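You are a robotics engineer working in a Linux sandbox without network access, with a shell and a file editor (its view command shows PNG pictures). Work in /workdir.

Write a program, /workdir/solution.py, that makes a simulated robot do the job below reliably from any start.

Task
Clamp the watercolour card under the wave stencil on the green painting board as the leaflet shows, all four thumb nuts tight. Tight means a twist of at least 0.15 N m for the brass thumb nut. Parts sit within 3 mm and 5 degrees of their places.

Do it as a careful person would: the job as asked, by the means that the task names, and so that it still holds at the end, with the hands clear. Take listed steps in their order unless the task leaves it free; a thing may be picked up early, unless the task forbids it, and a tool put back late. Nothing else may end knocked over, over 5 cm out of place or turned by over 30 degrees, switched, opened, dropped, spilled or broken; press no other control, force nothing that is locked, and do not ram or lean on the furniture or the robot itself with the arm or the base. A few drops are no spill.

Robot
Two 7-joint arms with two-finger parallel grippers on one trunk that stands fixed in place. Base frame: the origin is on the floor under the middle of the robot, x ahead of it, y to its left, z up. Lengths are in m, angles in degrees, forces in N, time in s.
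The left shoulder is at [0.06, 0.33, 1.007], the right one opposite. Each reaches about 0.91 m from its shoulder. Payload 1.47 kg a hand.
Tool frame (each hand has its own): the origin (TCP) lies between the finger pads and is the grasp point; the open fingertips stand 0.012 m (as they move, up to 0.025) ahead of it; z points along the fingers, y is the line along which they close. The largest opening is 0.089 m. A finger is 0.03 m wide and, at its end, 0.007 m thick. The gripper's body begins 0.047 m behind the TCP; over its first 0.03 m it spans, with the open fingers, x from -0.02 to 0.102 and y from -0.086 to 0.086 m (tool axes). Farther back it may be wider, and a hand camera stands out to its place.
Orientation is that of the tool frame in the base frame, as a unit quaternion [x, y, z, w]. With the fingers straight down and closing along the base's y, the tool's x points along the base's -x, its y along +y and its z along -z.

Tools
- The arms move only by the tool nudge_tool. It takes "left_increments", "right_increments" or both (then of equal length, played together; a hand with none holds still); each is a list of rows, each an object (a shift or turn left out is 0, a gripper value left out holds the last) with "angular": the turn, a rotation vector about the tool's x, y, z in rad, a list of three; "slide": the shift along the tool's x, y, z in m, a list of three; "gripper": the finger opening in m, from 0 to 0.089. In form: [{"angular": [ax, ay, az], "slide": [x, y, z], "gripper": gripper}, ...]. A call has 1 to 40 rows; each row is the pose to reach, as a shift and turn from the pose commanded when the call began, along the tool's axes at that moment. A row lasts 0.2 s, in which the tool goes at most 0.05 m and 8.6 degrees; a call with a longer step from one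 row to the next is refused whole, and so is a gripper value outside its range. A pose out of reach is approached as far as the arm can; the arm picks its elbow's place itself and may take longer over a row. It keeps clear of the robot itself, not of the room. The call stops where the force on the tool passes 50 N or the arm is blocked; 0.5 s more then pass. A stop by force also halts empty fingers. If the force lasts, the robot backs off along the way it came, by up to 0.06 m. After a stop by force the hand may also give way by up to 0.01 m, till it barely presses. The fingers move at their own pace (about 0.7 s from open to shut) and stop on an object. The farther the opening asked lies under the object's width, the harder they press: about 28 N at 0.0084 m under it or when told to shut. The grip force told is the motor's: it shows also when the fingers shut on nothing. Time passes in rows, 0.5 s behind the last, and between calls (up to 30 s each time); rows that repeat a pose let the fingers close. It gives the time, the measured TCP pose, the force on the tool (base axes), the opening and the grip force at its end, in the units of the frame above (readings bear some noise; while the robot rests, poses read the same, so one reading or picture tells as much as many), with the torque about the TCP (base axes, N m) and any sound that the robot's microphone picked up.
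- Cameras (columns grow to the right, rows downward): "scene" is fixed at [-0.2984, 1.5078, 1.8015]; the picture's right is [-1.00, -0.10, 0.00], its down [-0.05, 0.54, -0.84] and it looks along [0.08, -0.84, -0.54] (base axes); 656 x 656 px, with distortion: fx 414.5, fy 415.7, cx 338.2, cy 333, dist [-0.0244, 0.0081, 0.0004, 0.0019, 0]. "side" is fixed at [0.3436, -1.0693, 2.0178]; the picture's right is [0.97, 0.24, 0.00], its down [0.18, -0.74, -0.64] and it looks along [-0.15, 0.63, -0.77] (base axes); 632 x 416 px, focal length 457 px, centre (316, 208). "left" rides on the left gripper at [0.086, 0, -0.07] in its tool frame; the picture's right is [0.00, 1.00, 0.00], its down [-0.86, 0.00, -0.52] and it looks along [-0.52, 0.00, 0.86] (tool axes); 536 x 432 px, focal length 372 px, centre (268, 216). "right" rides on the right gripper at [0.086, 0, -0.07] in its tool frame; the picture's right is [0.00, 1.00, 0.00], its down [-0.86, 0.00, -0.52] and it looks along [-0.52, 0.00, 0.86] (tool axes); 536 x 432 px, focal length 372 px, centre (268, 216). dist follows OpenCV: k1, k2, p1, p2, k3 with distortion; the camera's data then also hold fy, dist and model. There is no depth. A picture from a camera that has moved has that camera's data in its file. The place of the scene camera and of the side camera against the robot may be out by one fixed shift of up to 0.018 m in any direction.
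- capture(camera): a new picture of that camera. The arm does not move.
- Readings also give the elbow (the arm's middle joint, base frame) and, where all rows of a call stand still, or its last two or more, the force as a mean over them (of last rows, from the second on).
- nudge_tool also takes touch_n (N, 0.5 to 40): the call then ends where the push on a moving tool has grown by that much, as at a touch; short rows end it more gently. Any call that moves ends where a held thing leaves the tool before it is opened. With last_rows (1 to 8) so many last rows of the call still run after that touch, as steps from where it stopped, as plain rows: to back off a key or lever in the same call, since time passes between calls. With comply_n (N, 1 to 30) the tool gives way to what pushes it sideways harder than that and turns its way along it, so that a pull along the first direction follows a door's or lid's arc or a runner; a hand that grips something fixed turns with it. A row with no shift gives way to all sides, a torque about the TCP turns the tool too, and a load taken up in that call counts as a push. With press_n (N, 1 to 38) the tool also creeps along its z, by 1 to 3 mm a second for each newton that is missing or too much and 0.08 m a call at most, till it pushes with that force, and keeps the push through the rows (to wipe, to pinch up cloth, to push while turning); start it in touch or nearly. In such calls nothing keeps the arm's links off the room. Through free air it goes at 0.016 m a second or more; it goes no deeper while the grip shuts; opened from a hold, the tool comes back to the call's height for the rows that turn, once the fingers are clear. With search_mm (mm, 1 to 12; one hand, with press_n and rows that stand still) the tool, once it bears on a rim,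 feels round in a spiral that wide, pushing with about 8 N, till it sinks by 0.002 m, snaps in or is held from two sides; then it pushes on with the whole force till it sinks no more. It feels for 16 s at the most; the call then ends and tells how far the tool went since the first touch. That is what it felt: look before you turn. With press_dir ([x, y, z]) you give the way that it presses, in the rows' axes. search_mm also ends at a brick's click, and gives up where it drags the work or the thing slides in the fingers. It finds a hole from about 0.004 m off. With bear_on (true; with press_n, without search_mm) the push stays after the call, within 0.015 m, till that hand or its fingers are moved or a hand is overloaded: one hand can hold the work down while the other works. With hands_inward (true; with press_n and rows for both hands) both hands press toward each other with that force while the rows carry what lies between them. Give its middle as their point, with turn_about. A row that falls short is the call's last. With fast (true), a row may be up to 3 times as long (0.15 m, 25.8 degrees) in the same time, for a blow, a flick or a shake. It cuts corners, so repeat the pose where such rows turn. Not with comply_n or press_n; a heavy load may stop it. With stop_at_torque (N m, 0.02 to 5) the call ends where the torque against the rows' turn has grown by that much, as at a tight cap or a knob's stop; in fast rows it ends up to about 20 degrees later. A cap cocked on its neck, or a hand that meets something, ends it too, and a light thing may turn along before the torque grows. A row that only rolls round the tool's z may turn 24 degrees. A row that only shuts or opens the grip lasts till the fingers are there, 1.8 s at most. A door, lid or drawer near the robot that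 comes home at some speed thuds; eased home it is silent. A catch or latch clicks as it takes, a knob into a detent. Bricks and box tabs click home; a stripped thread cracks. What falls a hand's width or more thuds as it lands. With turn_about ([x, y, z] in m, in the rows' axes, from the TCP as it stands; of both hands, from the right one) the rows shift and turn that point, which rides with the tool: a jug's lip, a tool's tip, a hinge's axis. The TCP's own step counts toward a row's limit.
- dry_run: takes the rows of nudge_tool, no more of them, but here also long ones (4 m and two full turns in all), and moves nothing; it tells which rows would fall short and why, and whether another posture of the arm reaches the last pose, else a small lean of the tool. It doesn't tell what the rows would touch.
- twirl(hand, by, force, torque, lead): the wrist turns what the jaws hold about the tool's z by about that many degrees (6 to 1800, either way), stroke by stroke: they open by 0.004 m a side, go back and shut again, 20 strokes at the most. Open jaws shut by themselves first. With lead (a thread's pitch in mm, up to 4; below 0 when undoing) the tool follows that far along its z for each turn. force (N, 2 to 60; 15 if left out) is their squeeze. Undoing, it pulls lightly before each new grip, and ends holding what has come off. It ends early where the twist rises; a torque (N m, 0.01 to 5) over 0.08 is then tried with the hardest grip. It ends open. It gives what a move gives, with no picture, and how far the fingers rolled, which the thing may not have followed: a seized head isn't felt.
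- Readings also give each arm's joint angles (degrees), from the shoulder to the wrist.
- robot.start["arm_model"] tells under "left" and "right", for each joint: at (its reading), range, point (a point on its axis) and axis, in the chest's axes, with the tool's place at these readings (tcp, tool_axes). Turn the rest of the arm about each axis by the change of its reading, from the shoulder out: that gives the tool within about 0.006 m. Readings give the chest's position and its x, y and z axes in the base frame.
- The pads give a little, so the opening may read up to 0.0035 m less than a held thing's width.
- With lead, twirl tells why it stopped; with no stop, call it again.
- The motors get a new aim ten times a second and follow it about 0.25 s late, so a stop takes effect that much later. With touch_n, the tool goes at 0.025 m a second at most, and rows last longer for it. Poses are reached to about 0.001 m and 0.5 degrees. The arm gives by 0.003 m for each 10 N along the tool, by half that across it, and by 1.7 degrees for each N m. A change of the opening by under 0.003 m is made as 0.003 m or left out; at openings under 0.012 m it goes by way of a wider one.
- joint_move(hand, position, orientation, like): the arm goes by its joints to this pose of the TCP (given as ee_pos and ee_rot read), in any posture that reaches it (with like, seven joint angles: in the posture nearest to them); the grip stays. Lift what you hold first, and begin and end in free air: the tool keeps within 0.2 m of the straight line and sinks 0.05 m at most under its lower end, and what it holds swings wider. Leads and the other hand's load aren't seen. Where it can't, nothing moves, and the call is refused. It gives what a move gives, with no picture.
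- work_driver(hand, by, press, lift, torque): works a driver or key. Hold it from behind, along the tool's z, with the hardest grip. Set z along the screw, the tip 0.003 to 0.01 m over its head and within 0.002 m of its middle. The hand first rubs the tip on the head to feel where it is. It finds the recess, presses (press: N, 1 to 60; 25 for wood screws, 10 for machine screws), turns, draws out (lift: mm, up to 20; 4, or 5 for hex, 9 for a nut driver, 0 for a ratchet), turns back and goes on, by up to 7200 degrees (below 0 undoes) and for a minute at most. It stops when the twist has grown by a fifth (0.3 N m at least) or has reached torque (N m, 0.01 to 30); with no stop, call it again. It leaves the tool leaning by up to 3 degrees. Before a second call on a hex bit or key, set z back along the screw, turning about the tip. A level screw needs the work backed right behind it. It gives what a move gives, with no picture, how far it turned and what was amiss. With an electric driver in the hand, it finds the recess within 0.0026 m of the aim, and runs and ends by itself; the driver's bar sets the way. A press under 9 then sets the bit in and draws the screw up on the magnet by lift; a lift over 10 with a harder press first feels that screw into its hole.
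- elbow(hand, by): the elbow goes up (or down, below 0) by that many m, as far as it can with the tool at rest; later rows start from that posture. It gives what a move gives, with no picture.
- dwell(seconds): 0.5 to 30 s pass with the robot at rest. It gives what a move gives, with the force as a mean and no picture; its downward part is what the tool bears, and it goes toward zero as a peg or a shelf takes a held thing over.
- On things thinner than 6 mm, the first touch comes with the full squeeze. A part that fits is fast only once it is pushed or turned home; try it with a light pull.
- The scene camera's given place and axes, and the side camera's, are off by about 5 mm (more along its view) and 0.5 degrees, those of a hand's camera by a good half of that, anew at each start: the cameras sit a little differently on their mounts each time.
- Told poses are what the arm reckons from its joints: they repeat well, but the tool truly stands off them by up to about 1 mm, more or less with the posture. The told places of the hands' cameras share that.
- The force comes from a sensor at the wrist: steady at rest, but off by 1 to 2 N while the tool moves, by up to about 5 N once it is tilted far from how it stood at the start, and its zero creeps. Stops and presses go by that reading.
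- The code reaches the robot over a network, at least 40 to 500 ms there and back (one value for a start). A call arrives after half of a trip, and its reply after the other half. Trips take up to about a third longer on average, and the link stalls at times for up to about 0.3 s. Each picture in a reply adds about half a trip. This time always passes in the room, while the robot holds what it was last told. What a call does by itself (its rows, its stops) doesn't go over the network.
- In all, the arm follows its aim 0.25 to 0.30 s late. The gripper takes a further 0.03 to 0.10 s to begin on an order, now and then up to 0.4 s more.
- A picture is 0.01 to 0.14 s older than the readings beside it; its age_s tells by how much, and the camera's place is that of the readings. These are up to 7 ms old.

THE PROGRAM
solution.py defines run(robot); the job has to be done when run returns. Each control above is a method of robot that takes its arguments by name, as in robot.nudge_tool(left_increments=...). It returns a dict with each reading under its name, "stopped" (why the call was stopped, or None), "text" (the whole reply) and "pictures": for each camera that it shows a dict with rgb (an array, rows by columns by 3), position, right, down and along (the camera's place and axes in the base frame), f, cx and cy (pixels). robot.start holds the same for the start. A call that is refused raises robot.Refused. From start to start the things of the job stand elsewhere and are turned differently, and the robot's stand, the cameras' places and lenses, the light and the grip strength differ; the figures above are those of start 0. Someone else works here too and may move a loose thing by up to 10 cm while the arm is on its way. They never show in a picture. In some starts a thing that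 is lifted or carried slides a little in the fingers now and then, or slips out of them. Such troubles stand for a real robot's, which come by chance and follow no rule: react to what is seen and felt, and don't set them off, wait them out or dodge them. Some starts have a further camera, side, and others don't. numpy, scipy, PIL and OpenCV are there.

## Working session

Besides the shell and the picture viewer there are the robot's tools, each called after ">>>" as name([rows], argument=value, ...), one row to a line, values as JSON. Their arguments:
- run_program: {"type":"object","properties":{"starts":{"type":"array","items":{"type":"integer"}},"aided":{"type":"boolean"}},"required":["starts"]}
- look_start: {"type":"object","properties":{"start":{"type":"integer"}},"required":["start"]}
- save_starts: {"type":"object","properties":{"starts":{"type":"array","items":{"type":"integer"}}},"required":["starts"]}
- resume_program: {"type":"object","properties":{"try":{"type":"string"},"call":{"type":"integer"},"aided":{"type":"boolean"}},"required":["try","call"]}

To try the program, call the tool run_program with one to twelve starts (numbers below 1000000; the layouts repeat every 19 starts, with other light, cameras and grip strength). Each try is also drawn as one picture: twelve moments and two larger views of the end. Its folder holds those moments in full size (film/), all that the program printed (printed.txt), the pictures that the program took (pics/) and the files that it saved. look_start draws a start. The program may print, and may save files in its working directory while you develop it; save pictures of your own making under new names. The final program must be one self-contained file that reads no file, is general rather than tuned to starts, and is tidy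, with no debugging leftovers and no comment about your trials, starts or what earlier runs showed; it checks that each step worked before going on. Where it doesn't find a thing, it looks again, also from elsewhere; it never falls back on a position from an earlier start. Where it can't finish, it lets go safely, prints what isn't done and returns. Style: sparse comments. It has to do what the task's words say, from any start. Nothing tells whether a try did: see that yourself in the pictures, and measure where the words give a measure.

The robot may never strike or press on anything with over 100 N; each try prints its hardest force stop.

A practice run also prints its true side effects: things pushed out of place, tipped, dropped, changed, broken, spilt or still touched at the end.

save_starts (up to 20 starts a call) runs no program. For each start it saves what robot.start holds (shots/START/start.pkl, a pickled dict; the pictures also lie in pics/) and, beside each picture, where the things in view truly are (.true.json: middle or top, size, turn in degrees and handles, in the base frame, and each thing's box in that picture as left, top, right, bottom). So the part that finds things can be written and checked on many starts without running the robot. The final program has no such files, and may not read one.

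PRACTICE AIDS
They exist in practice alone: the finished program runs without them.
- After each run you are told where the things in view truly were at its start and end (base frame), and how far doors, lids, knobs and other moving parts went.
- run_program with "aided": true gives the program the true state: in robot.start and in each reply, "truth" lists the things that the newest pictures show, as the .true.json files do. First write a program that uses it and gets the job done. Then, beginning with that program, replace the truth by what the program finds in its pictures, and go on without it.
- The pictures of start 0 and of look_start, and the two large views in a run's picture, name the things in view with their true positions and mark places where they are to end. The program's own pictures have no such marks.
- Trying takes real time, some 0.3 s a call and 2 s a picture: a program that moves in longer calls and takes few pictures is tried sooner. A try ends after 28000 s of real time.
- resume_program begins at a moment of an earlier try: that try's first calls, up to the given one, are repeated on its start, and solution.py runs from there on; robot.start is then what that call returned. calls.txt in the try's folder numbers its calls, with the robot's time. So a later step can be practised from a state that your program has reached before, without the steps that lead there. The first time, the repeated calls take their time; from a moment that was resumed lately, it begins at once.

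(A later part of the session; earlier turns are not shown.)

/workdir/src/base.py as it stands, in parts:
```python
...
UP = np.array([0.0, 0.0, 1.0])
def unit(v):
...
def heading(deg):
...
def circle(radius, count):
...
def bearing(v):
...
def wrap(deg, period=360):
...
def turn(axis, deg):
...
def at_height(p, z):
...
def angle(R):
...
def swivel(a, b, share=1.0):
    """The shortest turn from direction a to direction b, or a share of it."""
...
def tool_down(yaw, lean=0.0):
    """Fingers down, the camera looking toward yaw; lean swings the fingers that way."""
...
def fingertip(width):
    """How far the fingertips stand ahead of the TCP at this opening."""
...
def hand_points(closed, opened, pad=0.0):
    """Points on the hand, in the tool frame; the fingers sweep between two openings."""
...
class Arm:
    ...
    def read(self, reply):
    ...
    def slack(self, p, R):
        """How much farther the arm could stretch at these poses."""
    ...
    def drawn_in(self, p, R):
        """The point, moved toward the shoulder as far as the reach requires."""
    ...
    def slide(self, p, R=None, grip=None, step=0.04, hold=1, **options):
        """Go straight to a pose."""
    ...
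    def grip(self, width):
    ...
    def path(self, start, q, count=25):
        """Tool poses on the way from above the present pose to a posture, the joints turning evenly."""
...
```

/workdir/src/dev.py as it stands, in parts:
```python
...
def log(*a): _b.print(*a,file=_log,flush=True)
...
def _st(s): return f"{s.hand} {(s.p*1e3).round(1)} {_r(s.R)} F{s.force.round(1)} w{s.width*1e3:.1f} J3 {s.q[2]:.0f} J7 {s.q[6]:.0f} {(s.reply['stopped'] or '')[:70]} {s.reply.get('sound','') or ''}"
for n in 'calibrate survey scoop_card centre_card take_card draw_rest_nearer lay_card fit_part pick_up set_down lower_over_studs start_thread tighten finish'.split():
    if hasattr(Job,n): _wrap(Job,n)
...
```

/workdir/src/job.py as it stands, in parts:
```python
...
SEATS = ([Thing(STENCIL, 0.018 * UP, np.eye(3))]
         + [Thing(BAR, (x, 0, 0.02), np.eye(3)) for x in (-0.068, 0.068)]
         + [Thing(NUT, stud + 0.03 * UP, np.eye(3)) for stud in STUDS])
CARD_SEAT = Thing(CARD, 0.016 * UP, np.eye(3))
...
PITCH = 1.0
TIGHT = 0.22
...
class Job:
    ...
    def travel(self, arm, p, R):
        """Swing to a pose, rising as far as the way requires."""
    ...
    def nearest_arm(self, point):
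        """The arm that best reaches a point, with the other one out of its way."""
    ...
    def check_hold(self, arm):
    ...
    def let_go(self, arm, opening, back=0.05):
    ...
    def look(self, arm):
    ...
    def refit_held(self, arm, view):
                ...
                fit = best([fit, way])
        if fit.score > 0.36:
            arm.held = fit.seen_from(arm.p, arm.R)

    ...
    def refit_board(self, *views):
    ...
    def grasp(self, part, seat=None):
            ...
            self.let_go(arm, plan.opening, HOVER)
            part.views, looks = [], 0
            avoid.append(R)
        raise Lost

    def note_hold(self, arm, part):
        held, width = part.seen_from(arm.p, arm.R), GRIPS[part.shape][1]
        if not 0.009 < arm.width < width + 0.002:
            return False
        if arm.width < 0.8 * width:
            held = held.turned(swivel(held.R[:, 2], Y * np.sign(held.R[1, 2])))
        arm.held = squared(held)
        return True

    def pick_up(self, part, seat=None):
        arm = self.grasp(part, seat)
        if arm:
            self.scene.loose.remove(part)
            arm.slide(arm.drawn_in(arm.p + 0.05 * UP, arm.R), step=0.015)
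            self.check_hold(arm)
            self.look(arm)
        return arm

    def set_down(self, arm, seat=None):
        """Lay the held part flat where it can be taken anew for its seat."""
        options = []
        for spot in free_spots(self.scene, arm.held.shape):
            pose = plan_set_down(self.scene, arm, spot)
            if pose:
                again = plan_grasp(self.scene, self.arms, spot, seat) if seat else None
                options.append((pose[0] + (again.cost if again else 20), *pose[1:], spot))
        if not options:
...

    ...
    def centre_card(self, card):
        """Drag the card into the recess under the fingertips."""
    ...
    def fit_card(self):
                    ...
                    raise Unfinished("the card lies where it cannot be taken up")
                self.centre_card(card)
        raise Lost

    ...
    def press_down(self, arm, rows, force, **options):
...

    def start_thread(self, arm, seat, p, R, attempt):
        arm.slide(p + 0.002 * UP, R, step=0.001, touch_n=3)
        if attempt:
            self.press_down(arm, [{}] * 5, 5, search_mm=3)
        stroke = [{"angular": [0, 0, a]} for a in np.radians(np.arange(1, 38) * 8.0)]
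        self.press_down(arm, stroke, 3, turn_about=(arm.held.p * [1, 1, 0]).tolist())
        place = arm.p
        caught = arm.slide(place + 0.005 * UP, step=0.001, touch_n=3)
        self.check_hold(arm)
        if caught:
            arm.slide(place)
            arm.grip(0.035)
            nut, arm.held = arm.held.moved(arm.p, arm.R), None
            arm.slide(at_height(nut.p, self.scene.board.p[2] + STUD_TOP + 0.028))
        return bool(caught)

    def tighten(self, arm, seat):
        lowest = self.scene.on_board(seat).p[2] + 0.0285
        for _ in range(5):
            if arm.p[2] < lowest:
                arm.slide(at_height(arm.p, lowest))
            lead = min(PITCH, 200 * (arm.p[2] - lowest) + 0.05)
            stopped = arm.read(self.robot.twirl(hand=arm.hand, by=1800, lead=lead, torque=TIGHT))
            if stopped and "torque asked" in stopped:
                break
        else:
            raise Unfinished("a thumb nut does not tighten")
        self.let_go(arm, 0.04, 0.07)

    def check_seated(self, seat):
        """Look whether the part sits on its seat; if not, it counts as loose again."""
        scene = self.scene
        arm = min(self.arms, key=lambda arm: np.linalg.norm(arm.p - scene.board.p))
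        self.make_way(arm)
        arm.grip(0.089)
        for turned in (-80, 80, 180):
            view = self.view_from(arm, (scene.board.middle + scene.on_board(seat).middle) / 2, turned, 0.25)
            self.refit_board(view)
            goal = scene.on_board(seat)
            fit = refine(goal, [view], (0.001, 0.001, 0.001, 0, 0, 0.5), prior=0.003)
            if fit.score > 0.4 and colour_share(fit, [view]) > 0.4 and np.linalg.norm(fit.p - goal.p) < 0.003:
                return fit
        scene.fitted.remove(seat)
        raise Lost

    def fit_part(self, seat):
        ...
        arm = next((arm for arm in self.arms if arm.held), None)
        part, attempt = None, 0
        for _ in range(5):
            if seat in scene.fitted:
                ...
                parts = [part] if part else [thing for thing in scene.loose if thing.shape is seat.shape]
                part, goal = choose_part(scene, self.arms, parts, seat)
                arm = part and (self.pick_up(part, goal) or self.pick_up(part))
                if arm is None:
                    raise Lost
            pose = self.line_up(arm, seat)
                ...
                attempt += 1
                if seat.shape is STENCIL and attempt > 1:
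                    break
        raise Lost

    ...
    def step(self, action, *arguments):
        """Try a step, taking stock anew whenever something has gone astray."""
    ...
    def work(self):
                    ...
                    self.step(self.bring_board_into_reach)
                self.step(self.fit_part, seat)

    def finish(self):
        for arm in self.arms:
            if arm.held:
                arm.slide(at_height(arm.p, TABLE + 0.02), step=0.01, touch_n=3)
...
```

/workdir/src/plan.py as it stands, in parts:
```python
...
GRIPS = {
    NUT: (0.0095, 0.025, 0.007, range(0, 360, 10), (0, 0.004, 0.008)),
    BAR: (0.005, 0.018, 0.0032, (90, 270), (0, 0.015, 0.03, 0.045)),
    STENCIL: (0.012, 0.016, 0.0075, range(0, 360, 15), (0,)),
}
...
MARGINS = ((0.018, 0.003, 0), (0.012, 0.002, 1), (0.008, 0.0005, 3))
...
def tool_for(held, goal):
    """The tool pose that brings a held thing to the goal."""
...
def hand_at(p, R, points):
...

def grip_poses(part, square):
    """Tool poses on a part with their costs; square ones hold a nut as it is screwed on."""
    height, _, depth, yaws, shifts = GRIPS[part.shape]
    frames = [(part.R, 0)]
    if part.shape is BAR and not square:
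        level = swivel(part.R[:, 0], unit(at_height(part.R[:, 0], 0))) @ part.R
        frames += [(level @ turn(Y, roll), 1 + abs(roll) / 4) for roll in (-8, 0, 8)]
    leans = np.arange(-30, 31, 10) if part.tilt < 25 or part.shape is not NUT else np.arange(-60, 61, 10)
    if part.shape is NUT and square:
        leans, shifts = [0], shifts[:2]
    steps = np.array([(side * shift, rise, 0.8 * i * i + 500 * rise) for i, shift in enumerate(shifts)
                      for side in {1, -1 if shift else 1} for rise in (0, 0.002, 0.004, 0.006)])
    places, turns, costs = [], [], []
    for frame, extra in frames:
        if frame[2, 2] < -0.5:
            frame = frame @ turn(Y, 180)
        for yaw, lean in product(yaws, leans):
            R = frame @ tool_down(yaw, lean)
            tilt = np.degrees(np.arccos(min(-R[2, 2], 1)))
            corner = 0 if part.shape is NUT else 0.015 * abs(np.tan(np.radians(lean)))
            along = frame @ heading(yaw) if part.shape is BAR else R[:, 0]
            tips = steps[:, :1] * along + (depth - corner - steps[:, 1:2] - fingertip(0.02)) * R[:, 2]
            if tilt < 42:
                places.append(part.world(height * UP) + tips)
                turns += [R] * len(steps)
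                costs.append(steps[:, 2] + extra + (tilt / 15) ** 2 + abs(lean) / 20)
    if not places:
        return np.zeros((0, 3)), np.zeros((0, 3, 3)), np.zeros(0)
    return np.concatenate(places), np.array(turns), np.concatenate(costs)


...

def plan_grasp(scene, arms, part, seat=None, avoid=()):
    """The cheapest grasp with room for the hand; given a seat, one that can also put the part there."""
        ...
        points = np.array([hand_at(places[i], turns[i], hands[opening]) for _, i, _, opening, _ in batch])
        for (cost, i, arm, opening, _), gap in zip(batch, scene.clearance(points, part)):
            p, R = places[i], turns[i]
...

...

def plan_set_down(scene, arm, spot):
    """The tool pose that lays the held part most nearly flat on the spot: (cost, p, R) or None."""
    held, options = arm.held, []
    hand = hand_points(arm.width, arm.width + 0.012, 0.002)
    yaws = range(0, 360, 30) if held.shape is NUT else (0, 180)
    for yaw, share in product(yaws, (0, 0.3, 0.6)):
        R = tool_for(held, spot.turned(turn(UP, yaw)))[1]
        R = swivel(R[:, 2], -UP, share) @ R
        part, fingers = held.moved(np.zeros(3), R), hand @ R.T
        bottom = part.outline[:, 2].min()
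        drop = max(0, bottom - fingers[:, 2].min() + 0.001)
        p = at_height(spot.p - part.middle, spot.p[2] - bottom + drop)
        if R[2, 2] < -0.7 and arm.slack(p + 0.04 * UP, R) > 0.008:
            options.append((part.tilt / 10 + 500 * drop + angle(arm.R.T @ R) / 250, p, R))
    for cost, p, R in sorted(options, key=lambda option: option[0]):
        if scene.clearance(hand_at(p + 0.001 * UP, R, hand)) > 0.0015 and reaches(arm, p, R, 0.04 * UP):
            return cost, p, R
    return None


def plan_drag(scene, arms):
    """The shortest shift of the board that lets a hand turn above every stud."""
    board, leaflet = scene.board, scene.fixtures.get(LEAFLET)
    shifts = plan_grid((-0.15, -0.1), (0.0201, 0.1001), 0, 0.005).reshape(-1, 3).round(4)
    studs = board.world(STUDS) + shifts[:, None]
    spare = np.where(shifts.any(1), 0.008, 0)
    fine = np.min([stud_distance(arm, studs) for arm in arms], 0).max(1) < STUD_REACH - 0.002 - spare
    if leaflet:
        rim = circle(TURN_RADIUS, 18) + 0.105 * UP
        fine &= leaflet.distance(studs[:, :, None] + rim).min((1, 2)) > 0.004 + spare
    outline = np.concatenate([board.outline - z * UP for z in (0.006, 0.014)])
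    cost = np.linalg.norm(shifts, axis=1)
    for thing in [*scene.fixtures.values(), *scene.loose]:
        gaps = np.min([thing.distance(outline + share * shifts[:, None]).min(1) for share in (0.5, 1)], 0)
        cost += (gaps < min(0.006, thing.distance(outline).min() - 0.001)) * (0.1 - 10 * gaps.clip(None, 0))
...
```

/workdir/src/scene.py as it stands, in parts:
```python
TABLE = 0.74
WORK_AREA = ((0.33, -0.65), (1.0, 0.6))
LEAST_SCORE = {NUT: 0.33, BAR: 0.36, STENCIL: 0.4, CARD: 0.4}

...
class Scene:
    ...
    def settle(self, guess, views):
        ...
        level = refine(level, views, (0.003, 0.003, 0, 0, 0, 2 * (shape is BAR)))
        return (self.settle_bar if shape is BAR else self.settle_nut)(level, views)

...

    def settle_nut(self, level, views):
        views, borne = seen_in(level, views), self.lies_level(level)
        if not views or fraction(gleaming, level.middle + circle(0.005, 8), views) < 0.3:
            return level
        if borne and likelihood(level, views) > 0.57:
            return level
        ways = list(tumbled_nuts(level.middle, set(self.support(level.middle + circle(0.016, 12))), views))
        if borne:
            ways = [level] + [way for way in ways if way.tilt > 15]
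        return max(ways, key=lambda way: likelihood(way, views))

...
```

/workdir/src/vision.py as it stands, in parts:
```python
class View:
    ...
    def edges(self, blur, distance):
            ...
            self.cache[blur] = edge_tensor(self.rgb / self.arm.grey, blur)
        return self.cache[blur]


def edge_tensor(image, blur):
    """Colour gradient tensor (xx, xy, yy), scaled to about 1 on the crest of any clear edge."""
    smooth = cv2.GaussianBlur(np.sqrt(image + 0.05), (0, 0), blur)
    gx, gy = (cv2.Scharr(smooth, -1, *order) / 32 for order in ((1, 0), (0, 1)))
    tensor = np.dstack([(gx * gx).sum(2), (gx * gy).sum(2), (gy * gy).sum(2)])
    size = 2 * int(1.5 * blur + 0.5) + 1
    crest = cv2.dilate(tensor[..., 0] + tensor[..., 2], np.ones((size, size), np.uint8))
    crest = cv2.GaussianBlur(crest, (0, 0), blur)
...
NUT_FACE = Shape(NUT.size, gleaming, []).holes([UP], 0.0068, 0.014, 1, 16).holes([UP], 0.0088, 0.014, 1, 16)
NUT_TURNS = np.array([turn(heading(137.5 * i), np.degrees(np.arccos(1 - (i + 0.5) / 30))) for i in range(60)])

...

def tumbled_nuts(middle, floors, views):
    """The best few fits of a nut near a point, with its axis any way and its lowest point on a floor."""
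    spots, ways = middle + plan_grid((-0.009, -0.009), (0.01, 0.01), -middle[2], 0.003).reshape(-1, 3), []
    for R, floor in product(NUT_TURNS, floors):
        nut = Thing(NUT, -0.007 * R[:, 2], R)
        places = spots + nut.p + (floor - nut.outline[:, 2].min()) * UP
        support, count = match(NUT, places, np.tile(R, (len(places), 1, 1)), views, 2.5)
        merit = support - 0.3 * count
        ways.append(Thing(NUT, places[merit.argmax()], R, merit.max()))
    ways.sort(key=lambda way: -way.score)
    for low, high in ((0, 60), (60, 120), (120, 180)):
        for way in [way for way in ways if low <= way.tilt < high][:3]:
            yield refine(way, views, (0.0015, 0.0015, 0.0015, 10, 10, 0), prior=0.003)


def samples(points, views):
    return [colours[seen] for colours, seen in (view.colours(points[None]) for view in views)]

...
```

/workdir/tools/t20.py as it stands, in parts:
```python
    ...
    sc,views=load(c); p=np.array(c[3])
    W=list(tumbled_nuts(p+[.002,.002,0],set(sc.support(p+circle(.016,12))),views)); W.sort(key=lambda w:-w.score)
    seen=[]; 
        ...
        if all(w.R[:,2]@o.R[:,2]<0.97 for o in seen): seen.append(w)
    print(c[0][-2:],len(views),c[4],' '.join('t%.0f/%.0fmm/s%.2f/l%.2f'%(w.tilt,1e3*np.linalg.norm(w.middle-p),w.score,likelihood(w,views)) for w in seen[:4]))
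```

```bash
cd /workdir; cat > /tmp/a.py <<'E'
import sys; sys.path.insert(0,'/workdir/tools')
from t20 import *
rows=[]
for c in (CASES[3],CASES[9],CASES[2]):
    sc,views=load(c); p=np.array(c[3]); ways=[]
    V=shots(c[0]); close=[v for v in V.values() if v.held is None and np.linalg.norm(v.p-p)<0.11]
    for a in range(0,360,30):
        R=turn(heading(a),c[4]); t=Thing(NUT,p-0.007*R[:,2],R); ways.append(refine(t,views+close[:1],(0.001,0.001,0.001,5,5,0),prior=0.01))
    w=best(ways); print(r(w),len(close),[round(rating(w,[v]),2) for v in views[:3]+close[:1]])
    vs=views[:2]+close[:1]; ims=[crop(v,t,p,28 if v in views else 56,4 if v in views else 2) for v in vs for t in ([],[w])]
    ims+=[ims[0]*0]*(6-len(ims)); rows.append(np.hstack(ims))
cv2.imwrite('/workdir/view/a.png',np.vstack(rows))
E
python3 /tmp/a.py
```

```text
<[ 613.1 -125.2  747.3] y1.0 t56.2 s0.43> 2 [np.float64(0.37), np.float64(0.36), np.float64(0.46), np.float64(0.36)]
<[ 703.6 -263.2  744.9] y-0.3 t38.8 s0.45> 4 [np.float64(0.45), np.float64(0.41), np.float64(0.5), np.float64(0.39)]
<[ 685.9 -275.8  745.5] y-0.0 t42.9 s0.49> 2 [np.float64(0.44), np.float64(0.4), np.float64(0.43), np.float64(0.54)]
```

View /workdir/view/a.png

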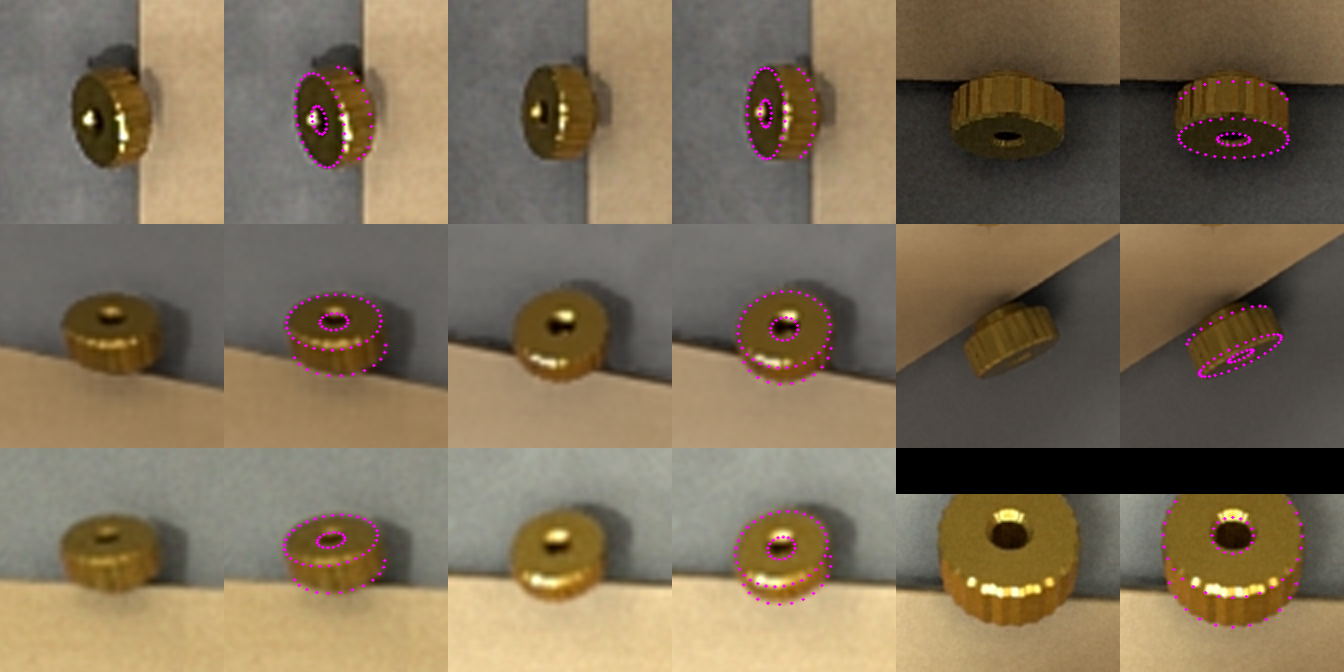

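```bash
cd /workdir; cat > /tmp/a.py <<'E'
import sys; sys.path.insert(0,'/workdir/tools')
from t20 import *
a=[];b=[]
for c in CASES[:10]+CASES[11:15]:
    sc,views=load(c); p=np.array(c[3]); v=views[0]
    u=v.project(p).round().astype(int); P=np.pad(v.rgb,((30,30),(30,30),(0,0)),mode='edge')[u[1]+6:u[1]+54,u[0]+6:u[0]+54]
    cc=cv2.GaussianBlur(P,(0,0),0.7)/v.arm.grey
    m=np.log((cc[...,1]+0.03)/(cc[...,2]+0.03))
    a.append(cv2.resize(P[...,::-1],None,fx=2,fy=2)); b.append(cv2.resize(np.dstack([gleaming(cc)*255.,m*220,m*220]).clip(0,255),None,fx=2,fy=2))
cv2.imwrite('/workdir/view/a.png',np.vstack([np.hstack(a),np.hstack(b)]))
E
python3 /tmp/a.py
```

```text
[ WARN:0@3.242] global loadsave.cpp:1063 imwrite_ Unsupported depth image for selected encoder is fallbacked to CV_8U.
```

View /workdir/view/a.png

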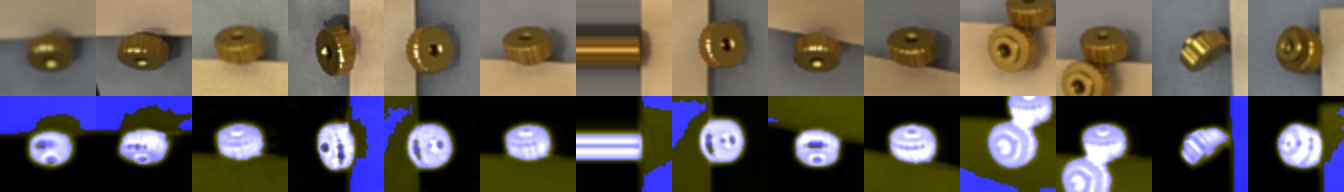

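```bash
cd /workdir; cat > /tmp/e.py <<'E'
import sys; sys.path.insert(0,'/workdir/tools')
from ed import *
sub('base','''        return self.cache[blur]
''','''        return self.cache[blur]

    def mask(self, colour):
        """Where the picture has this colour, glints filled in."""
        if colour not in self.cache:
            hits = colour(cv2.GaussianBlur(self.rgb, (0, 0), 0.7) / self.arm.grey).astype(np.float32)
            kernel = cv2.getStructuringElement(cv2.MORPH_ELLIPSE, (9, 9))
            self.cache[colour] = cv2.GaussianBlur(cv2.morphologyEx(hits, cv2.MORPH_CLOSE, kernel), (0, 0), 1)
        return self.cache[colour]
''')
sub('vision','''NUT_TURNS = np.array([turn(heading(137.5 * i), np.degrees(np.arccos(1 - (i + 0.5) / 30))) for i in range(60)])''',
'''NUT_BODY = np.vstack([circle(0.0118, 12) + 0.0057 * UP, circle(0.0118, 12) + 0.0136 * UP, circle(0.007, 8)])
NUT_TURNS = np.array([turn(heading(137.5 * i), np.degrees(np.arccos(1 - (i + 0.5) / 60))) for i in range(120)])''')
put('vision','likelihood','''
def brass_cover(points, views):
    """The share of each set of points that is seen on brass."""
    hits, seen = 0, 1e-9
    for view in views:
        uv = view.project(points)
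        free = view.pick(view.free, uv)
        hits, seen = hits + (free * view.pick(view.mask(brass), uv)).sum(1), seen + free.sum(1)
    return hits / seen


def likelihood(nut, views):
    """How well a nut fits the pictures; edges on its blank face would be those of its collar."""
    rays = [view.pose()[0] - nut.middle for view in views]
    close = [view for view, ray in zip(views, rays) if np.linalg.norm(ray) < 0.23 and unit(ray) @ nut.R[:, 2] > 0.55]
    collar = rating(Thing(NUT_FACE, nut.p, nut.R), close)
    return nut.score + brass_cover(nut.world(NUT_BODY)[None], views)[0] - 1 - 1.2 * collar
''')
put('vision','tumbled_nuts','''
def tumbled_nuts(middle, floors, views):
    """The best few fits of a nut near a point, with its axis any way and its lowest point on a floor."""
    spots, ways = middle + plan_grid((-0.01, -0.01), (0.011, 0.011), -middle[2], 0.002).reshape(-1, 3), []
    for R, floor in product(NUT_TURNS, floors):
        nut = Thing(NUT, -0.007 * R[:, 2], R)
        places = spots + nut.p + (floor - nut.outline[:, 2].min()) * UP
        cover = brass_cover(places[:, None] + NUT_BODY @ R.T, views)
        places, cover = (values[np.argsort(-cover)[:8]] for values in (places, cover))
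        support, count = match(NUT, places, np.tile(R, (len(places), 1, 1)), views, 1.5)
        merit = cover + support / (count + 5)
        ways.append(Thing(NUT, places[merit.argmax()], R, merit.max()))
    ways.sort(key=lambda way: -way.score)
    for low, high in ((0, 62), (62, 118), (118, 180)):
        for way in [way for way in ways if low <= way.tilt < high][:3]:
            yield refine(way, views, (0.001, 0.001, 0.001, 6, 6, 0), (1.5, 1.0), 0.003)
''')
E
python3 /tmp/e.py; cat > tools/t21.py <<'E'
import sys; sys.path.insert(0,'/workdir/tools')
from t20 import *
def show(tag,p,sc,views):
    t0=time.time(); W=list(tumbled_nuts(p+[.002,.002,0],set(sc.support(p+circle(.016,12))),views)); W.sort(key=lambda w:-likelihood(w,views)); seen=[]
    for w in W:
        if all(w.R[:,2]@o.R[:,2]<0.97 for o in seen): seen.append(w)
    print(tag,len(views),'%.0fs'%(time.time()-t0),' '.join('t%.0f/%.0fmm/s%.2f/l%.2f'%(w.tilt,1e3*np.linalg.norm(w.middle-p),w.score,likelihood(w,views)) for w in seen[:3]),flush=True)
for c in CASES:
    sc,views=load(c); p=np.array(c[3]); show('%s T%d'%(c[0][-2:],c[4]),p,sc,views)
    close=[v for v in shots(c[0]).values() if v.held is None and np.linalg.norm(v.p-p)<0.1 and v.call>(c[2] or 0)][:1]
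    if close: show('    +close',p,sc,views+close)
E
python3 tools/t21.py
```

```text
58 T46 2 1s t94/4mm/s0.36/l0.36 t164/7mm/s0.36/l0.36 t77/12mm/s0.36/l0.36
    +close 3 1s t142/4mm/s0.39/l0.39 t27/4mm/s0.45/l0.35 t94/3mm/s0.34/l0.34
66 T50 3 2s t100/8mm/s0.42/l0.42 t122/4mm/s0.32/l0.32 t104/2mm/s0.31/l0.31
    +close 4 1s t134/4mm/s0.38/l0.38 t104/5mm/s0.30/l0.30 t65/10mm/s0.31/l0.26
71 T46 5 2s t138/4mm/s0.41/l0.41 t73/6mm/s0.33/l0.33 t101/3mm/s0.31/l0.31
    +close 6 2s t135/5mm/s0.41/l0.41 t42/1mm/s0.49/l0.38 t69/9mm/s0.36/l0.34
72 T54 4 1s t121/4mm/s0.39/l0.39 t152/1mm/s0.34/l0.34 t160/1mm/s0.32/l0.32
    +close 5 2s t123/4mm/s0.39/l0.39 t155/1mm/s0.33/l0.33 t94/8mm/s0.32/l0.32
75 T43 3 1s t131/4mm/s0.36/l0.36 t163/2mm/s0.33/l0.33 t10/5mm/s0.42/l0.32
    +close 4 2s t136/3mm/s0.35/l0.35 t101/7mm/s0.33/l0.33 t160/2mm/s0.31/l0.31
90 T46 5 2s t138/4mm/s0.40/l0.40 t72/6mm/s0.34/l0.34 t162/1mm/s0.34/l0.34
    +close 6 3s t133/4mm/s0.37/l0.37 t41/1mm/s0.49/l0.35 t162/1mm/s0.34/l0.34
91 T54 5 2s t121/5mm/s0.41/l0.41 t156/1mm/s0.37/l0.37 t146/2mm/s0.32/l0.32
    +close 6 2s t121/5mm/s0.40/l0.40 t163/2mm/s0.35/l0.35 t151/3mm/s0.32/l0.32
94 T43 3 1s t131/5mm/s0.37/l0.37 t160/5mm/s0.32/l0.32 t112/9mm/s0.32/l0.32
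95 T46 1 0s t129/6mm/s0.33/l0.33 t150/11mm/s0.32/l0.32 t101/11mm/s0.32/l0.32
    +close 2 1s t97/16mm/s0.38/l0.38 t131/5mm/s0.34/l0.34 t101/3mm/s0.34/l0.34
95 T42 5 2s t133/4mm/s0.39/l0.39 t39/2mm/s0.46/l0.32 t158/2mm/s0.32/l0.32
    +close 6 2s t142/3mm/s0.40/l0.40 t102/5mm/s0.33/l0.33 t158/2mm/s0.32/l0.32
96 T46 3 1s t81/12mm/s0.39/l0.39 t162/7mm/s0.34/l0.34 t89/4mm/s0.33/l0.33
    +close 4 1s t46/1mm/s0.51/l0.42 t140/4mm/s0.41/l0.41 t172/5mm/s0.34/l0.34
90 T160 3 1s t159/0mm/s0.46/l0.46 t19/5mm/s0.54/l0.43 t124/2mm/s0.33/l0.33
    +close 4 1s t159/0mm/s0.46/l0.46 t22/5mm/s0.53/l0.42 t130/2mm/s0.34/l0.34
90 T45 4 2s t138/5mm/s0.37/l0.37 t123/5mm/s0.32/l0.32 t41/1mm/s0.45/l0.31
    +close 5 2s t41/1mm/s0.47/l0.39 t137/5mm/s0.36/l0.36 t125/5mm/s0.32/l0.32
96 T90 6 2s t89/1mm/s0.35/l0.35 t177/4mm/s0.28/l0.28 t106/5mm/s0.28/l0.28
96 T160 6 2s t155/2mm/s0.45/l0.45 t26/4mm/s0.53/l0.39
    +close 7 2s t154/2mm/s0.44/l0.44 t27/4mm/s0.55/l0.40
89 T180 6 2s t179/0mm/s0.52/l0.52 t0/4mm/s0.57/l0.44 t141/3mm/s0.40/l0.40
    +close 7 2s t179/0mm/s0.54/l0.54 t3/4mm/s0.57/l0.43 t90/6mm/s0.29/l0.29Traceback (most recent call last):
  File "/tmp/e.py", line 3, in <module>
    sub('base','''        return self.cache[blur]
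    ~~~^^^^^^^^^^^^^^^^^^^^^^^^^^^^^^^^^^^^^^^^^^
    ''','''        return self.cache[blur]
    ^^^^^^^^^^^^^^^^^^^^^^^^^^^^^^^^^^^^^^
    ...<7 lines>...
            return self.cache[colour]
            ^^^^^^^^^^^^^^^^^^^^^^^^^
    ''')
    ^^^^
  File "/workdir/tools/ed.py", line 3, in sub
    f=f'/workdir/src/{f}.py'; s=open(f).read(); assert s.count(a)==1,(f,a,s.count(a)); open(f,'w').write(s.replace(a,b))
                                                       ^^^^^^^^^^^^^
AssertionError: ('/workdir/src/base.py', '        return self.cache[blur]\n', 0)
```

```bash
cd /workdir; sed -i "s/^sub('base'/sub('vision'/" /tmp/e.py; python3 /tmp/e.py && python3 tools/t21.py
```

```text
58 T46 2 1s t51/8mm/s0.29/l-0.04 t102/3mm/s0.32/l-0.04 t51/8mm/s0.26/l-0.06
    +close 3 1s t44/1mm/s0.44/l0.14 t142/4mm/s0.39/l0.09 t91/2mm/s0.30/l0.03
66 T50 3 1s t102/3mm/s0.36/l0.08 t45/1mm/s0.39/l0.03 t72/5mm/s0.34/l0.01
    +close 4 1s t46/1mm/s0.44/l0.15 t133/4mm/s0.39/l0.10 t101/3mm/s0.30/l0.02
71 T46 5 2s t42/1mm/s0.47/l0.09 t137/5mm/s0.41/l0.02 t102/3mm/s0.32/l-0.03
    +close 6 2s t42/1mm/s0.51/l0.19 t137/5mm/s0.42/l0.10 t98/2mm/s0.30/l0.04
72 T54 4 1s t58/0mm/s0.45/l0.22 t120/4mm/s0.39/l0.12 t27/4mm/s0.39/l0.09
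    +close 5 2s t56/1mm/s0.43/l0.22 t122/4mm/s0.39/l0.12 t80/4mm/s0.32/l0.06
75 T43 3 1s t39/3mm/s0.44/l0.13 t9/5mm/s0.42/l0.06 t130/4mm/s0.36/l0.05
    +close 4 2s t41/3mm/s0.42/l0.13 t140/2mm/s0.35/l0.04 t67/4mm/s0.29/l0.04
90 T46 5 2s t42/1mm/s0.48/l0.13 t137/4mm/s0.42/l0.05 t104/3mm/s0.31/l0.05
    +close 6 2s t41/1mm/s0.49/l0.20 t135/5mm/s0.40/l0.10 t135/4mm/s0.32/l0.04
91 T54 5 2s t58/1mm/s0.44/l0.17 t121/5mm/s0.41/l0.11 t66/2mm/s0.32/l0.07
    +close 6 2s t59/1mm/s0.44/l0.16 t122/5mm/s0.40/l0.14 t66/2mm/s0.29/l0.07
94 T43 3 1s t49/2mm/s0.41/l0.15 t66/3mm/s0.30/l0.06 t3/5mm/s0.41/l0.06
95 T46 1 0s t101/2mm/s0.36/l0.11 t107/1mm/s0.34/l0.02 t43/1mm/s0.38/l0.01
    +close 2 1s t45/0mm/s0.41/l0.15 t96/2mm/s0.34/l0.11 t106/1mm/s0.34/l0.05
95 T42 5 2s t39/2mm/s0.46/l0.16 t141/3mm/s0.40/l0.07 t96/3mm/s0.31/l0.01
    +close 6 2s t38/2mm/s0.46/l0.17 t142/3mm/s0.40/l0.07 t101/4mm/s0.33/l0.02
96 T46 3 1s t49/1mm/s0.33/l0.02 t127/3mm/s0.28/l-0.03 t139/4mm/s0.34/l-0.04
    +close 4 1s t50/1mm/s0.50/l0.26 t135/5mm/s0.42/l0.19 t86/2mm/s0.32/l-0.07
90 T160 3 1s t31/3mm/s0.53/l0.40 t159/0mm/s0.46/l0.33 t158/2mm/s0.36/l0.23
    +close 4 1s t35/3mm/s0.48/l0.36 t159/0mm/s0.46/l0.33 t158/2mm/s0.35/l0.21
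90 T45 4 1s t41/1mm/s0.45/l0.22 t46/1mm/s0.26/l0.06 t167/2mm/s0.32/l0.06
    +close 5 2s t41/1mm/s0.48/l0.27 t137/5mm/s0.37/l0.10 t166/2mm/s0.32/l0.10
96 T90 6 3s t86/2mm/s0.35/l-0.05 t115/4mm/s0.27/l-0.15 t121/3mm/s0.28/l-0.16
96 T160 6 2s t27/3mm/s0.53/l0.27 t155/2mm/s0.45/l0.16
    +close 7 2s t155/2mm/s0.44/l0.19 t27/3mm/s0.55/l0.12
89 T180 6 2s t13/3mm/s0.56/l0.27 t179/0mm/s0.52/l0.23 t23/2mm/s0.47/l0.14
    +close 7 2s t179/0mm/s0.54/l0.27 t32/3mm/s0.41/l0.14 t4/4mm/s0.57/l0.09
```

```bash
cd /workdir; cat > /tmp/e.py <<'E'
import sys; sys.path.insert(0,'/workdir/tools')
from ed import *
put('scene','settle_nut','''
    def settle_nut(self, level, views):
        views, borne = seen_in(level, views), self.lies_level(level)
        if not views or brass_cover(level.world(NUT_BODY)[None], views) < 0.25 or (borne and level.score > 0.62):
            return level
        ways = list(tumbled_nuts(level.middle, set(self.support(level.middle + circle(0.016, 12))), views))
        if borne:
            ways = [level] + [way for way in ways if way.tilt > 20]
        return max(ways, key=lambda way: likelihood(way, views) + 0.03 * (way is level))
''')
sub('scene','NUT: 0.33,','NUT: 0.3,')
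put('plan','grip_poses','''
def grip_poses(part, square):
    """Tool poses on a part with their costs; square ones hold a nut as it is screwed on."""
    height, _, depth, yaws, shifts = GRIPS[part.shape]
    frames, leans = [(part.R, 0)], range(-30, 31, 10)
    if part.shape is NUT:
        leans, shifts = ([0], shifts[:2]) if square else (range(-180, 180, 10), shifts)
    elif part.shape is BAR and not square:
        level = swivel(part.R[:, 0], unit(at_height(part.R[:, 0], 0))) @ part.R
        frames += [(level @ turn(Y, roll), 1 + abs(roll) / 4) for roll in (-8, 0, 8)]
    steps = np.array([(side * shift, rise, 0.8 * i * i + 500 * rise) for i, shift in enumerate(shifts)
                      for side in {1, -1 if shift else 1} for rise in (0, 0.002, 0.004, 0.006)])
    places, turns, costs = [], [], []
    for (frame, extra), yaw, lean in product(frames, yaws, leans):
        R = frame @ tool_down(yaw, lean)
        tilt = np.degrees(np.arccos(np.clip(-R[2, 2], -1, 1)))
        if tilt < 42:
            corner = 0 if part.shape is NUT else 0.015 * abs(np.tan(np.radians(lean)))
            along = frame @ heading(yaw) if part.shape is BAR else R[:, 0]
            tips = steps[:, :1] * along + (depth - corner - steps[:, 1:2] - fingertip(0.02)) * R[:, 2]
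            # the hand can lean far with its camera on top, but little with the camera below
            unrighted = max(0, abs(wrap(lean + 20)) - 40) * (part.shape is NUT)
            places.append(part.world(height * UP) + tips)
            turns += [R] * len(steps)
            costs.append(steps[:, 2] + extra + (tilt / 15) ** 2 + min(abs(lean), 60) / 20 + unrighted / 4)
    if not places:
        return np.zeros((0, 3)), np.zeros((0, 3, 3)), np.zeros(0)
    return np.concatenate(places), np.array(turns), np.concatenate(costs)
''')
put('plan','plan_set_down','''
def plan_set_down(scene, arm, spot):
    """The tool pose that lays the held part most nearly flat on the spot: (cost, p, R) or None."""
    held, options = arm.held, []
    hand = hand_points(arm.width, arm.width + 0.012, 0.002)
    for yaw in range(0, 360, 30 if held.shape is NUT else 180):
        flat = tool_for(held, spot.turned(turn(UP, yaw)))[1]
        lean = max(1, np.degrees(np.arccos(np.clip(-flat[2, 2], -1, 1))))
        for limit in {min(lean, limit) for limit in range(5, 66, 10)}:
            R = swivel(flat[:, 2], -UP, 1 - limit / lean) @ flat
            part, fingers = held.moved(np.zeros(3), R), hand @ R.T
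            bottom = part.outline[:, 2].min()
            drop = max(0, bottom - fingers[:, 2].min() + 0.001)
            p = at_height(spot.p - part.middle, spot.p[2] - bottom + drop)
            if arm.slack(p + 0.04 * UP, R) > 0.008:
                options.append((part.tilt / 10 + 500 * drop + angle(arm.R.T @ R) / 250, p, R))
    for cost, p, R in sorted(options, key=lambda option: option[0]):
        if scene.clearance(hand_at(p + 0.001 * UP, R, hand)) > 0.0015 and reaches(arm, p, R, 0.04 * UP):
            return cost, p, R
    return None


def plan_clearing(scene, arms, part):
    """The shift that takes a hemmed-in part to where it is best grasped, or None."""
    waist, options = np.array([at_height(point, part.p[2] + 0.004) for point in part.outline]), []
    gap = min(scene.clearance(waist, part), 0.003) - 0.001
    for shift in np.vstack([circle(0.02, 12), circle(0.04, 12)]):
        moved = part.moved(shift, np.eye(3))
        if scene.lies_level(moved) and scene.clearance(waist + np.linspace(0 * shift, shift, 8)[:, None], part).min() > gap:
            plan = plan_grasp(scene, arms, moved, skip=part)
            if plan:
                options.append((plan.cost + 20 * np.linalg.norm(shift), shift))
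    return min(options, key=lambda option: option[0])[1] if options else None
''')
sub('plan','def plan_grasp(scene, arms, part, seat=None, avoid=()):','def plan_grasp(scene, arms, part, seat=None, avoid=(), skip=None):')
sub('plan','scene.clearance(points, part)):','scene.clearance(points, skip or part)):')
sub('job','''        if fit.score > 0.36:
            arm.held''','''        if fit.shape is NUT:
            flipped = Thing(NUT, fit.world(2 * GRIPS[NUT][0] * UP), fit.R @ turn(Y, 180))
            fit = max(fit, refine(flipped, [view], spread, prior=0.003), key=lambda nut: likelihood(nut, [view]))
        if fit.score > 0.36:
            arm.held''')
sub('job','''            part.views, looks = [], 0
            avoid.append(R)
        raise Lost
''','''            part.views, looks = [], 0
            if plan.opening < GRIPS[part.shape][1] + MARGINS[0][0] and part in self.scene.loose:
                self.draw_clear(part)
            avoid.append(R)
        raise Lost

    def drag(self, thing, shift, spin, force):
        """Drag a thing under the closed fingertips."""
        arm = self.nearest_arm(thing.p)
        p = thing.world(thing.shape.size * UP) + fingertip(0) * UP
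        ways = [tool_down(bearing(p - arm.shoulder) - 120 + yaw) for yaw in sorted(range(-180, 180, 20), key=abs)]
        hand = hand_points(0, 0, 0.002)
        R = max(ways, key=lambda R: min(self.scene.clearance(hand_at(p + 0.004 * UP, R, hand), thing), 0.0035))
        arm.grip(0)
        self.travel(arm, p + 0.03 * UP, R)
        arm.slide(p + 0.008 * UP, R)
        arm.slide(p - 0.004 * UP, R, step=0.001, touch_n=2)
        rows = [{"slide": (t * arm.R.T @ at_height(shift, 0)).tolist(), "angular": [0, 0, t * np.radians(spin)]}
                for t in np.r_[np.zeros(4), np.linspace(0, 1, 24), 1, 1]]
        arm.rows(rows, press_n=force)
        self.let_go(arm, 0, 0.04)

    def draw_clear(self, part):
        """Drag a hemmed-in part to where the fingers have room."""
        shift = plan_clearing(self.scene, self.arms, part) if part.shape is not STENCIL and part.tilt < 1 else None
        if shift is not None:
            self.drag(part, shift, 0, 6)
            part.p, part.views = part.p + shift, []
        return shift is not None
''')
sub('job',"if plan.opening < GRIPS[part.shape][1] + MARGINS[0][0] and part in self.scene.loose:","if plan.opening < GRIPS[part.shape][1] + MARGINS[0][0]:")
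put('job','centre_card','')
sub('job','''                self.centre_card(card)
''','''                self.drag(card, scene.board.p - card.middle, wrap(card.yaw - scene.board.yaw, 180), 3)
                scene.fixtures[CARD] = scene.on_board(CARD_SEAT)
''')
sub('job','''                part, goal = choose_part(scene, self.arms, parts, seat)
                arm =''','''                part, goal = choose_part(scene, self.arms, parts, seat)
                if part is None and any(map(self.draw_clear, parts)):
                    continue
                arm =''')
sub('job','''        part, attempt = None, 0
        for _ in range(5):''','''        part, attempt = None, 0
        for _ in range(7):''')
sub('job','''                if seat.shape is STENCIL and attempt > 1:
                    break''','''                if attempt > (1 if seat.shape is STENCIL else 3):
                    break''')
put('job','start_thread','''
    def start_thread(self, arm, seat, p, R, attempt):
        """Turn the nut on by most of a turn; it has caught if it then resists a light pull."""
        arm.slide(p + 0.002 * UP, R, step=0.001, touch_n=3)
        if attempt:
            self.press_down(arm, [{}] * 5, 5, search_mm=3)
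        stroke = [{"angular": [0, 0, a]} for a in np.radians(np.arange(1, 38) * 8.0)]
        self.press_down(arm, stroke, 3, turn_about=(arm.held.p * [1, 1, 0]).tolist())
        place = arm.p
        stopped = arm.slide(place + 0.005 * UP, step=0.001, touch_n=3)
        self.check_hold(arm)
        if not stopped or arm.p[2] > place[2] + 0.0015:
            return False
        arm.slide(place)
        arm.grip(0.035)
        nut, arm.held = arm.held.moved(arm.p, arm.R), None
        arm.slide(at_height(nut.p, self.scene.board.p[2] + STUD_TOP + 0.028))
        return True
''')
put('job','tighten','''
    def tighten(self, arm, seat):
        """Turn the nut between the open fingers till the twist is reached."""
        lowest, stopped = self.scene.on_board(seat).p[2] + 0.0285, ""
        for _ in range(4):
            if arm.p[2] < lowest:
                arm.slide(at_height(arm.p, lowest))
            lead = min(PITCH, 200 * (arm.p[2] - lowest) + 0.05)
            stopped = arm.read(self.robot.twirl(hand=arm.hand, by=1800, lead=lead, torque=TIGHT)) or ""
            if "torque asked" in stopped or "nothing" in stopped:
                break
        self.let_go(arm, 0.04, 0.07)
        if "torque asked" not in stopped:
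            raise Lost

    def retighten(self, seat):
        """Go over a nut again, since the others may have taken load off it."""
        arm = self.nearest_arm(self.scene.on_board(seat).p)
        R = tool_down(bearing(self.scene.on_board(seat).p - arm.shoulder) - 25)
        arm.grip(0.06)
        self.travel(arm, arm.drawn_in(self.scene.on_board(seat).p + 0.065 * UP, R), R)
        self.refit_board(self.look(arm))
        p = self.scene.on_board(seat).p + 0.032 * UP
        arm.slide(p + 0.02 * UP, R, grip=0.036, hold=2)
        if arm.slide(p, R, step=0.002, touch_n=4):
            self.let_go(arm, 0.04)
            raise Lost
        self.tighten(arm, seat)
''')
sub('job','''                self.step(self.fit_part, seat)
''','''                self.step(self.fit_part, seat)
        for seat in SEATS[3:]:
            self.step(self.bring_board_into_reach)
            self.step(self.retighten, seat)
''')
E
python3 /tmp/e.py; sed -i "s/'calibrate survey scoop_card centre_card /'calibrate survey scoop_card drag draw_clear retighten /" src/dev.py; sed -i 's/centre_card (/> drag (/; s/|centre_card\\|/|drag\\|/' tools/sm
cat > tools/t22.py <<'E'
import sys; sys.path.insert(0,'/workdir/tools')
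from t13 import *
# replay refit_part of nuts on recorded hover views, with the survey's views and alone
import re
for run in sys.argv[1:]:
    V=shots(run); out=[]
    for l in open(f'/workdir/runs/{run}/log.txt'):
        m=re.match(r'\d+#(\d+) += refit_part <NUT \[(.*?)\] y\S+ t(\S+) s(\S+)>',l)
        if m:
            k=int(m[1]); p=np.array(m[2].split(),float)/1e3; sc=state(run,k).scene; old=float(m[3]); res=[]
            for views in (list(V.values())[:9]+[V[k]],[V[k]]):
                F=sc.find(NUT,views,around(p,0.04),2,(p[2]-TABLE,)); f=min(F,key=lambda t:np.linalg.norm(t.p-p),default=None)
                res.append('-' if f is None else '.' if f.tilt<1 and old<1 else 't%.0f/%.0fmm'%(f.tilt,1e3*np.linalg.norm(f.p-p)))
            out.append(('%.0f:'%old if old>1 else '')+','.join(res))
    print(run,' '.join(out),flush=True)
E
(python3 tools/t22.py $(cd runs; ls -d 022_start*|head -6) > /tmp/o1 & python3 tools/t22.py $(cd runs; ls -d 022_start*|tail -6) > /tmp/o2; wait); cat /tmp/o1 /tmp/o2
```

```text
022_start58 .,. .,. .,. 39:t51/5mm,t47/3mm 44:t101/14mm,t44/0mm -,.
022_start65 .,. .,. 15:t17/1mm,t12/1mm .,. -,.
022_start66 .,. .,. .,. -,. 44:t45/0mm,t38/1mm -,.
022_start67 .,. .,. .,. .,. -,.
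022_start68 .,. .,. .,. .,. -,. .,. -,.
022_start69 .,. .,. .,. -,. .,.
022_start70 .,. .,. .,. .,.
022_start71 .,. .,. 42:t42/0mm,t32/2mm -,. 33:-,- .,.
022_start72 .,. .,. .,. -,. 56:t56/0mm,t54/1mm 54:t56/0mm,t53/1mm -,.
022_start73 .,. .,. .,. .,.
022_start74 .,. -,. .,. .,. -,. .,. -,.
022_start75 .,t4/1mm .,. .,. -,. 40:t41/0mm,t40/1mm -,.
```

```bash
cd /workdir; grep "refit_part <NUT\|set_down\|note_hold.*NUT" runs/022_start71/log.txt | cut -c1-120; cat > /tmp/a.py <<'E'
import sys,re; sys.path.insert(0,'/workdir/tools')
from t13 import *
run='022_start71'; V=shots(run)
for l in open(f'/workdir/runs/{run}/log.txt'):
    m=re.match(r'\d+#(\d+) += refit_part <NUT \[(.*?)\] y\S+ t(33\S+|32\S+) s(\S+)>',l)
    if m:
        k=int(m[1]); p=np.array(m[2].split(),float)/1e3; sc=state(run,k).scene; v=V[k]
        G=proposals(NUT,[v],p[2],around(p,0.04),8); W=[sc.settle(g,[v]) for g in G]
        for g,w in zip(G,W): print(r(g),r(w),'%.2f'%likelihood(w,[v]),colour_share(w,[v]),passes_for_nut(w,[v]))
        cv2.imwrite('/workdir/view/a.png',np.hstack([crop(v,[],p,70,3),crop(v,W[:1],p,70,3)]))
E
python3 /tmp/a.py
```

```text
598#267   = refit_part <NUT [ 620.8 -276.3  748. ] y0.0 t0.0 s0.71> 0.71
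609#270   = note_hold True <NUT [-0.7 -0.  28.1] y90.0 t179.9 s0.71> w26.0
801#298   = refit_part <NUT [ 590.3 -108.6  740. ] y-0.0 t0.0 s0.74> 0.74
810#301   = note_hold True <NUT [ 0.6 -0.  28.3] y90.0 t180.0 s0.74> w26.0
998#329   = refit_part <NUT [ 686.1 -275.8  745.1] y-15.1 t41.6 s0.47> 0.63
1010#332   = note_hold True <NUT [-1.2 -0.  28.7] y90.0 t149.9 s0.47> w24.8
1012#334  > set_down (right <NUT [ 68. -52.  30.] y0.0 t0.0 s0.00>)
1044#349   = refit_part <NUT [603.   44.1 760. ] y-0.0 t0.0 s0.66> 0.66
1052#352   = note_hold True <NUT [-0.6 -0.  27.7] y90.0 t179.5 s0.66> w24.8
1250#382   = refit_part <NUT [ 782.6 -553.3  746.2] y0.0 t32.6 s0.34> 0.33
1261#385   = note_hold True <NUT [ 2.5 -0.  27.9] y90.0 t159.9 s0.34> w26.0
1263#387  > set_down (right <NUT [68. 52. 30.] y0.0 t0.0 s0.00>)
1452#475   = refit_part <NUT [ 594.7 -328.4  748. ] y0.0 t0.0 s0.68> 0.68
1461#478   = note_hold True <NUT [-0.2 -0.  28.1] y90.0 t179.9 s0.68> w26.0
<[ 776.6 -553.3  746.2] y0.0 t0.0 s0.23> <[ 769.3 -553.1  759. ] y180.0 t144.4 s0.32> 0.25 1.0 False
<[ 760.6 -551.3  746.2] y0.0 t0.0 s0.13> <[ 769.2 -553.   758.8] y180.0 t144.1 s0.32> 0.25 1.0 False
```

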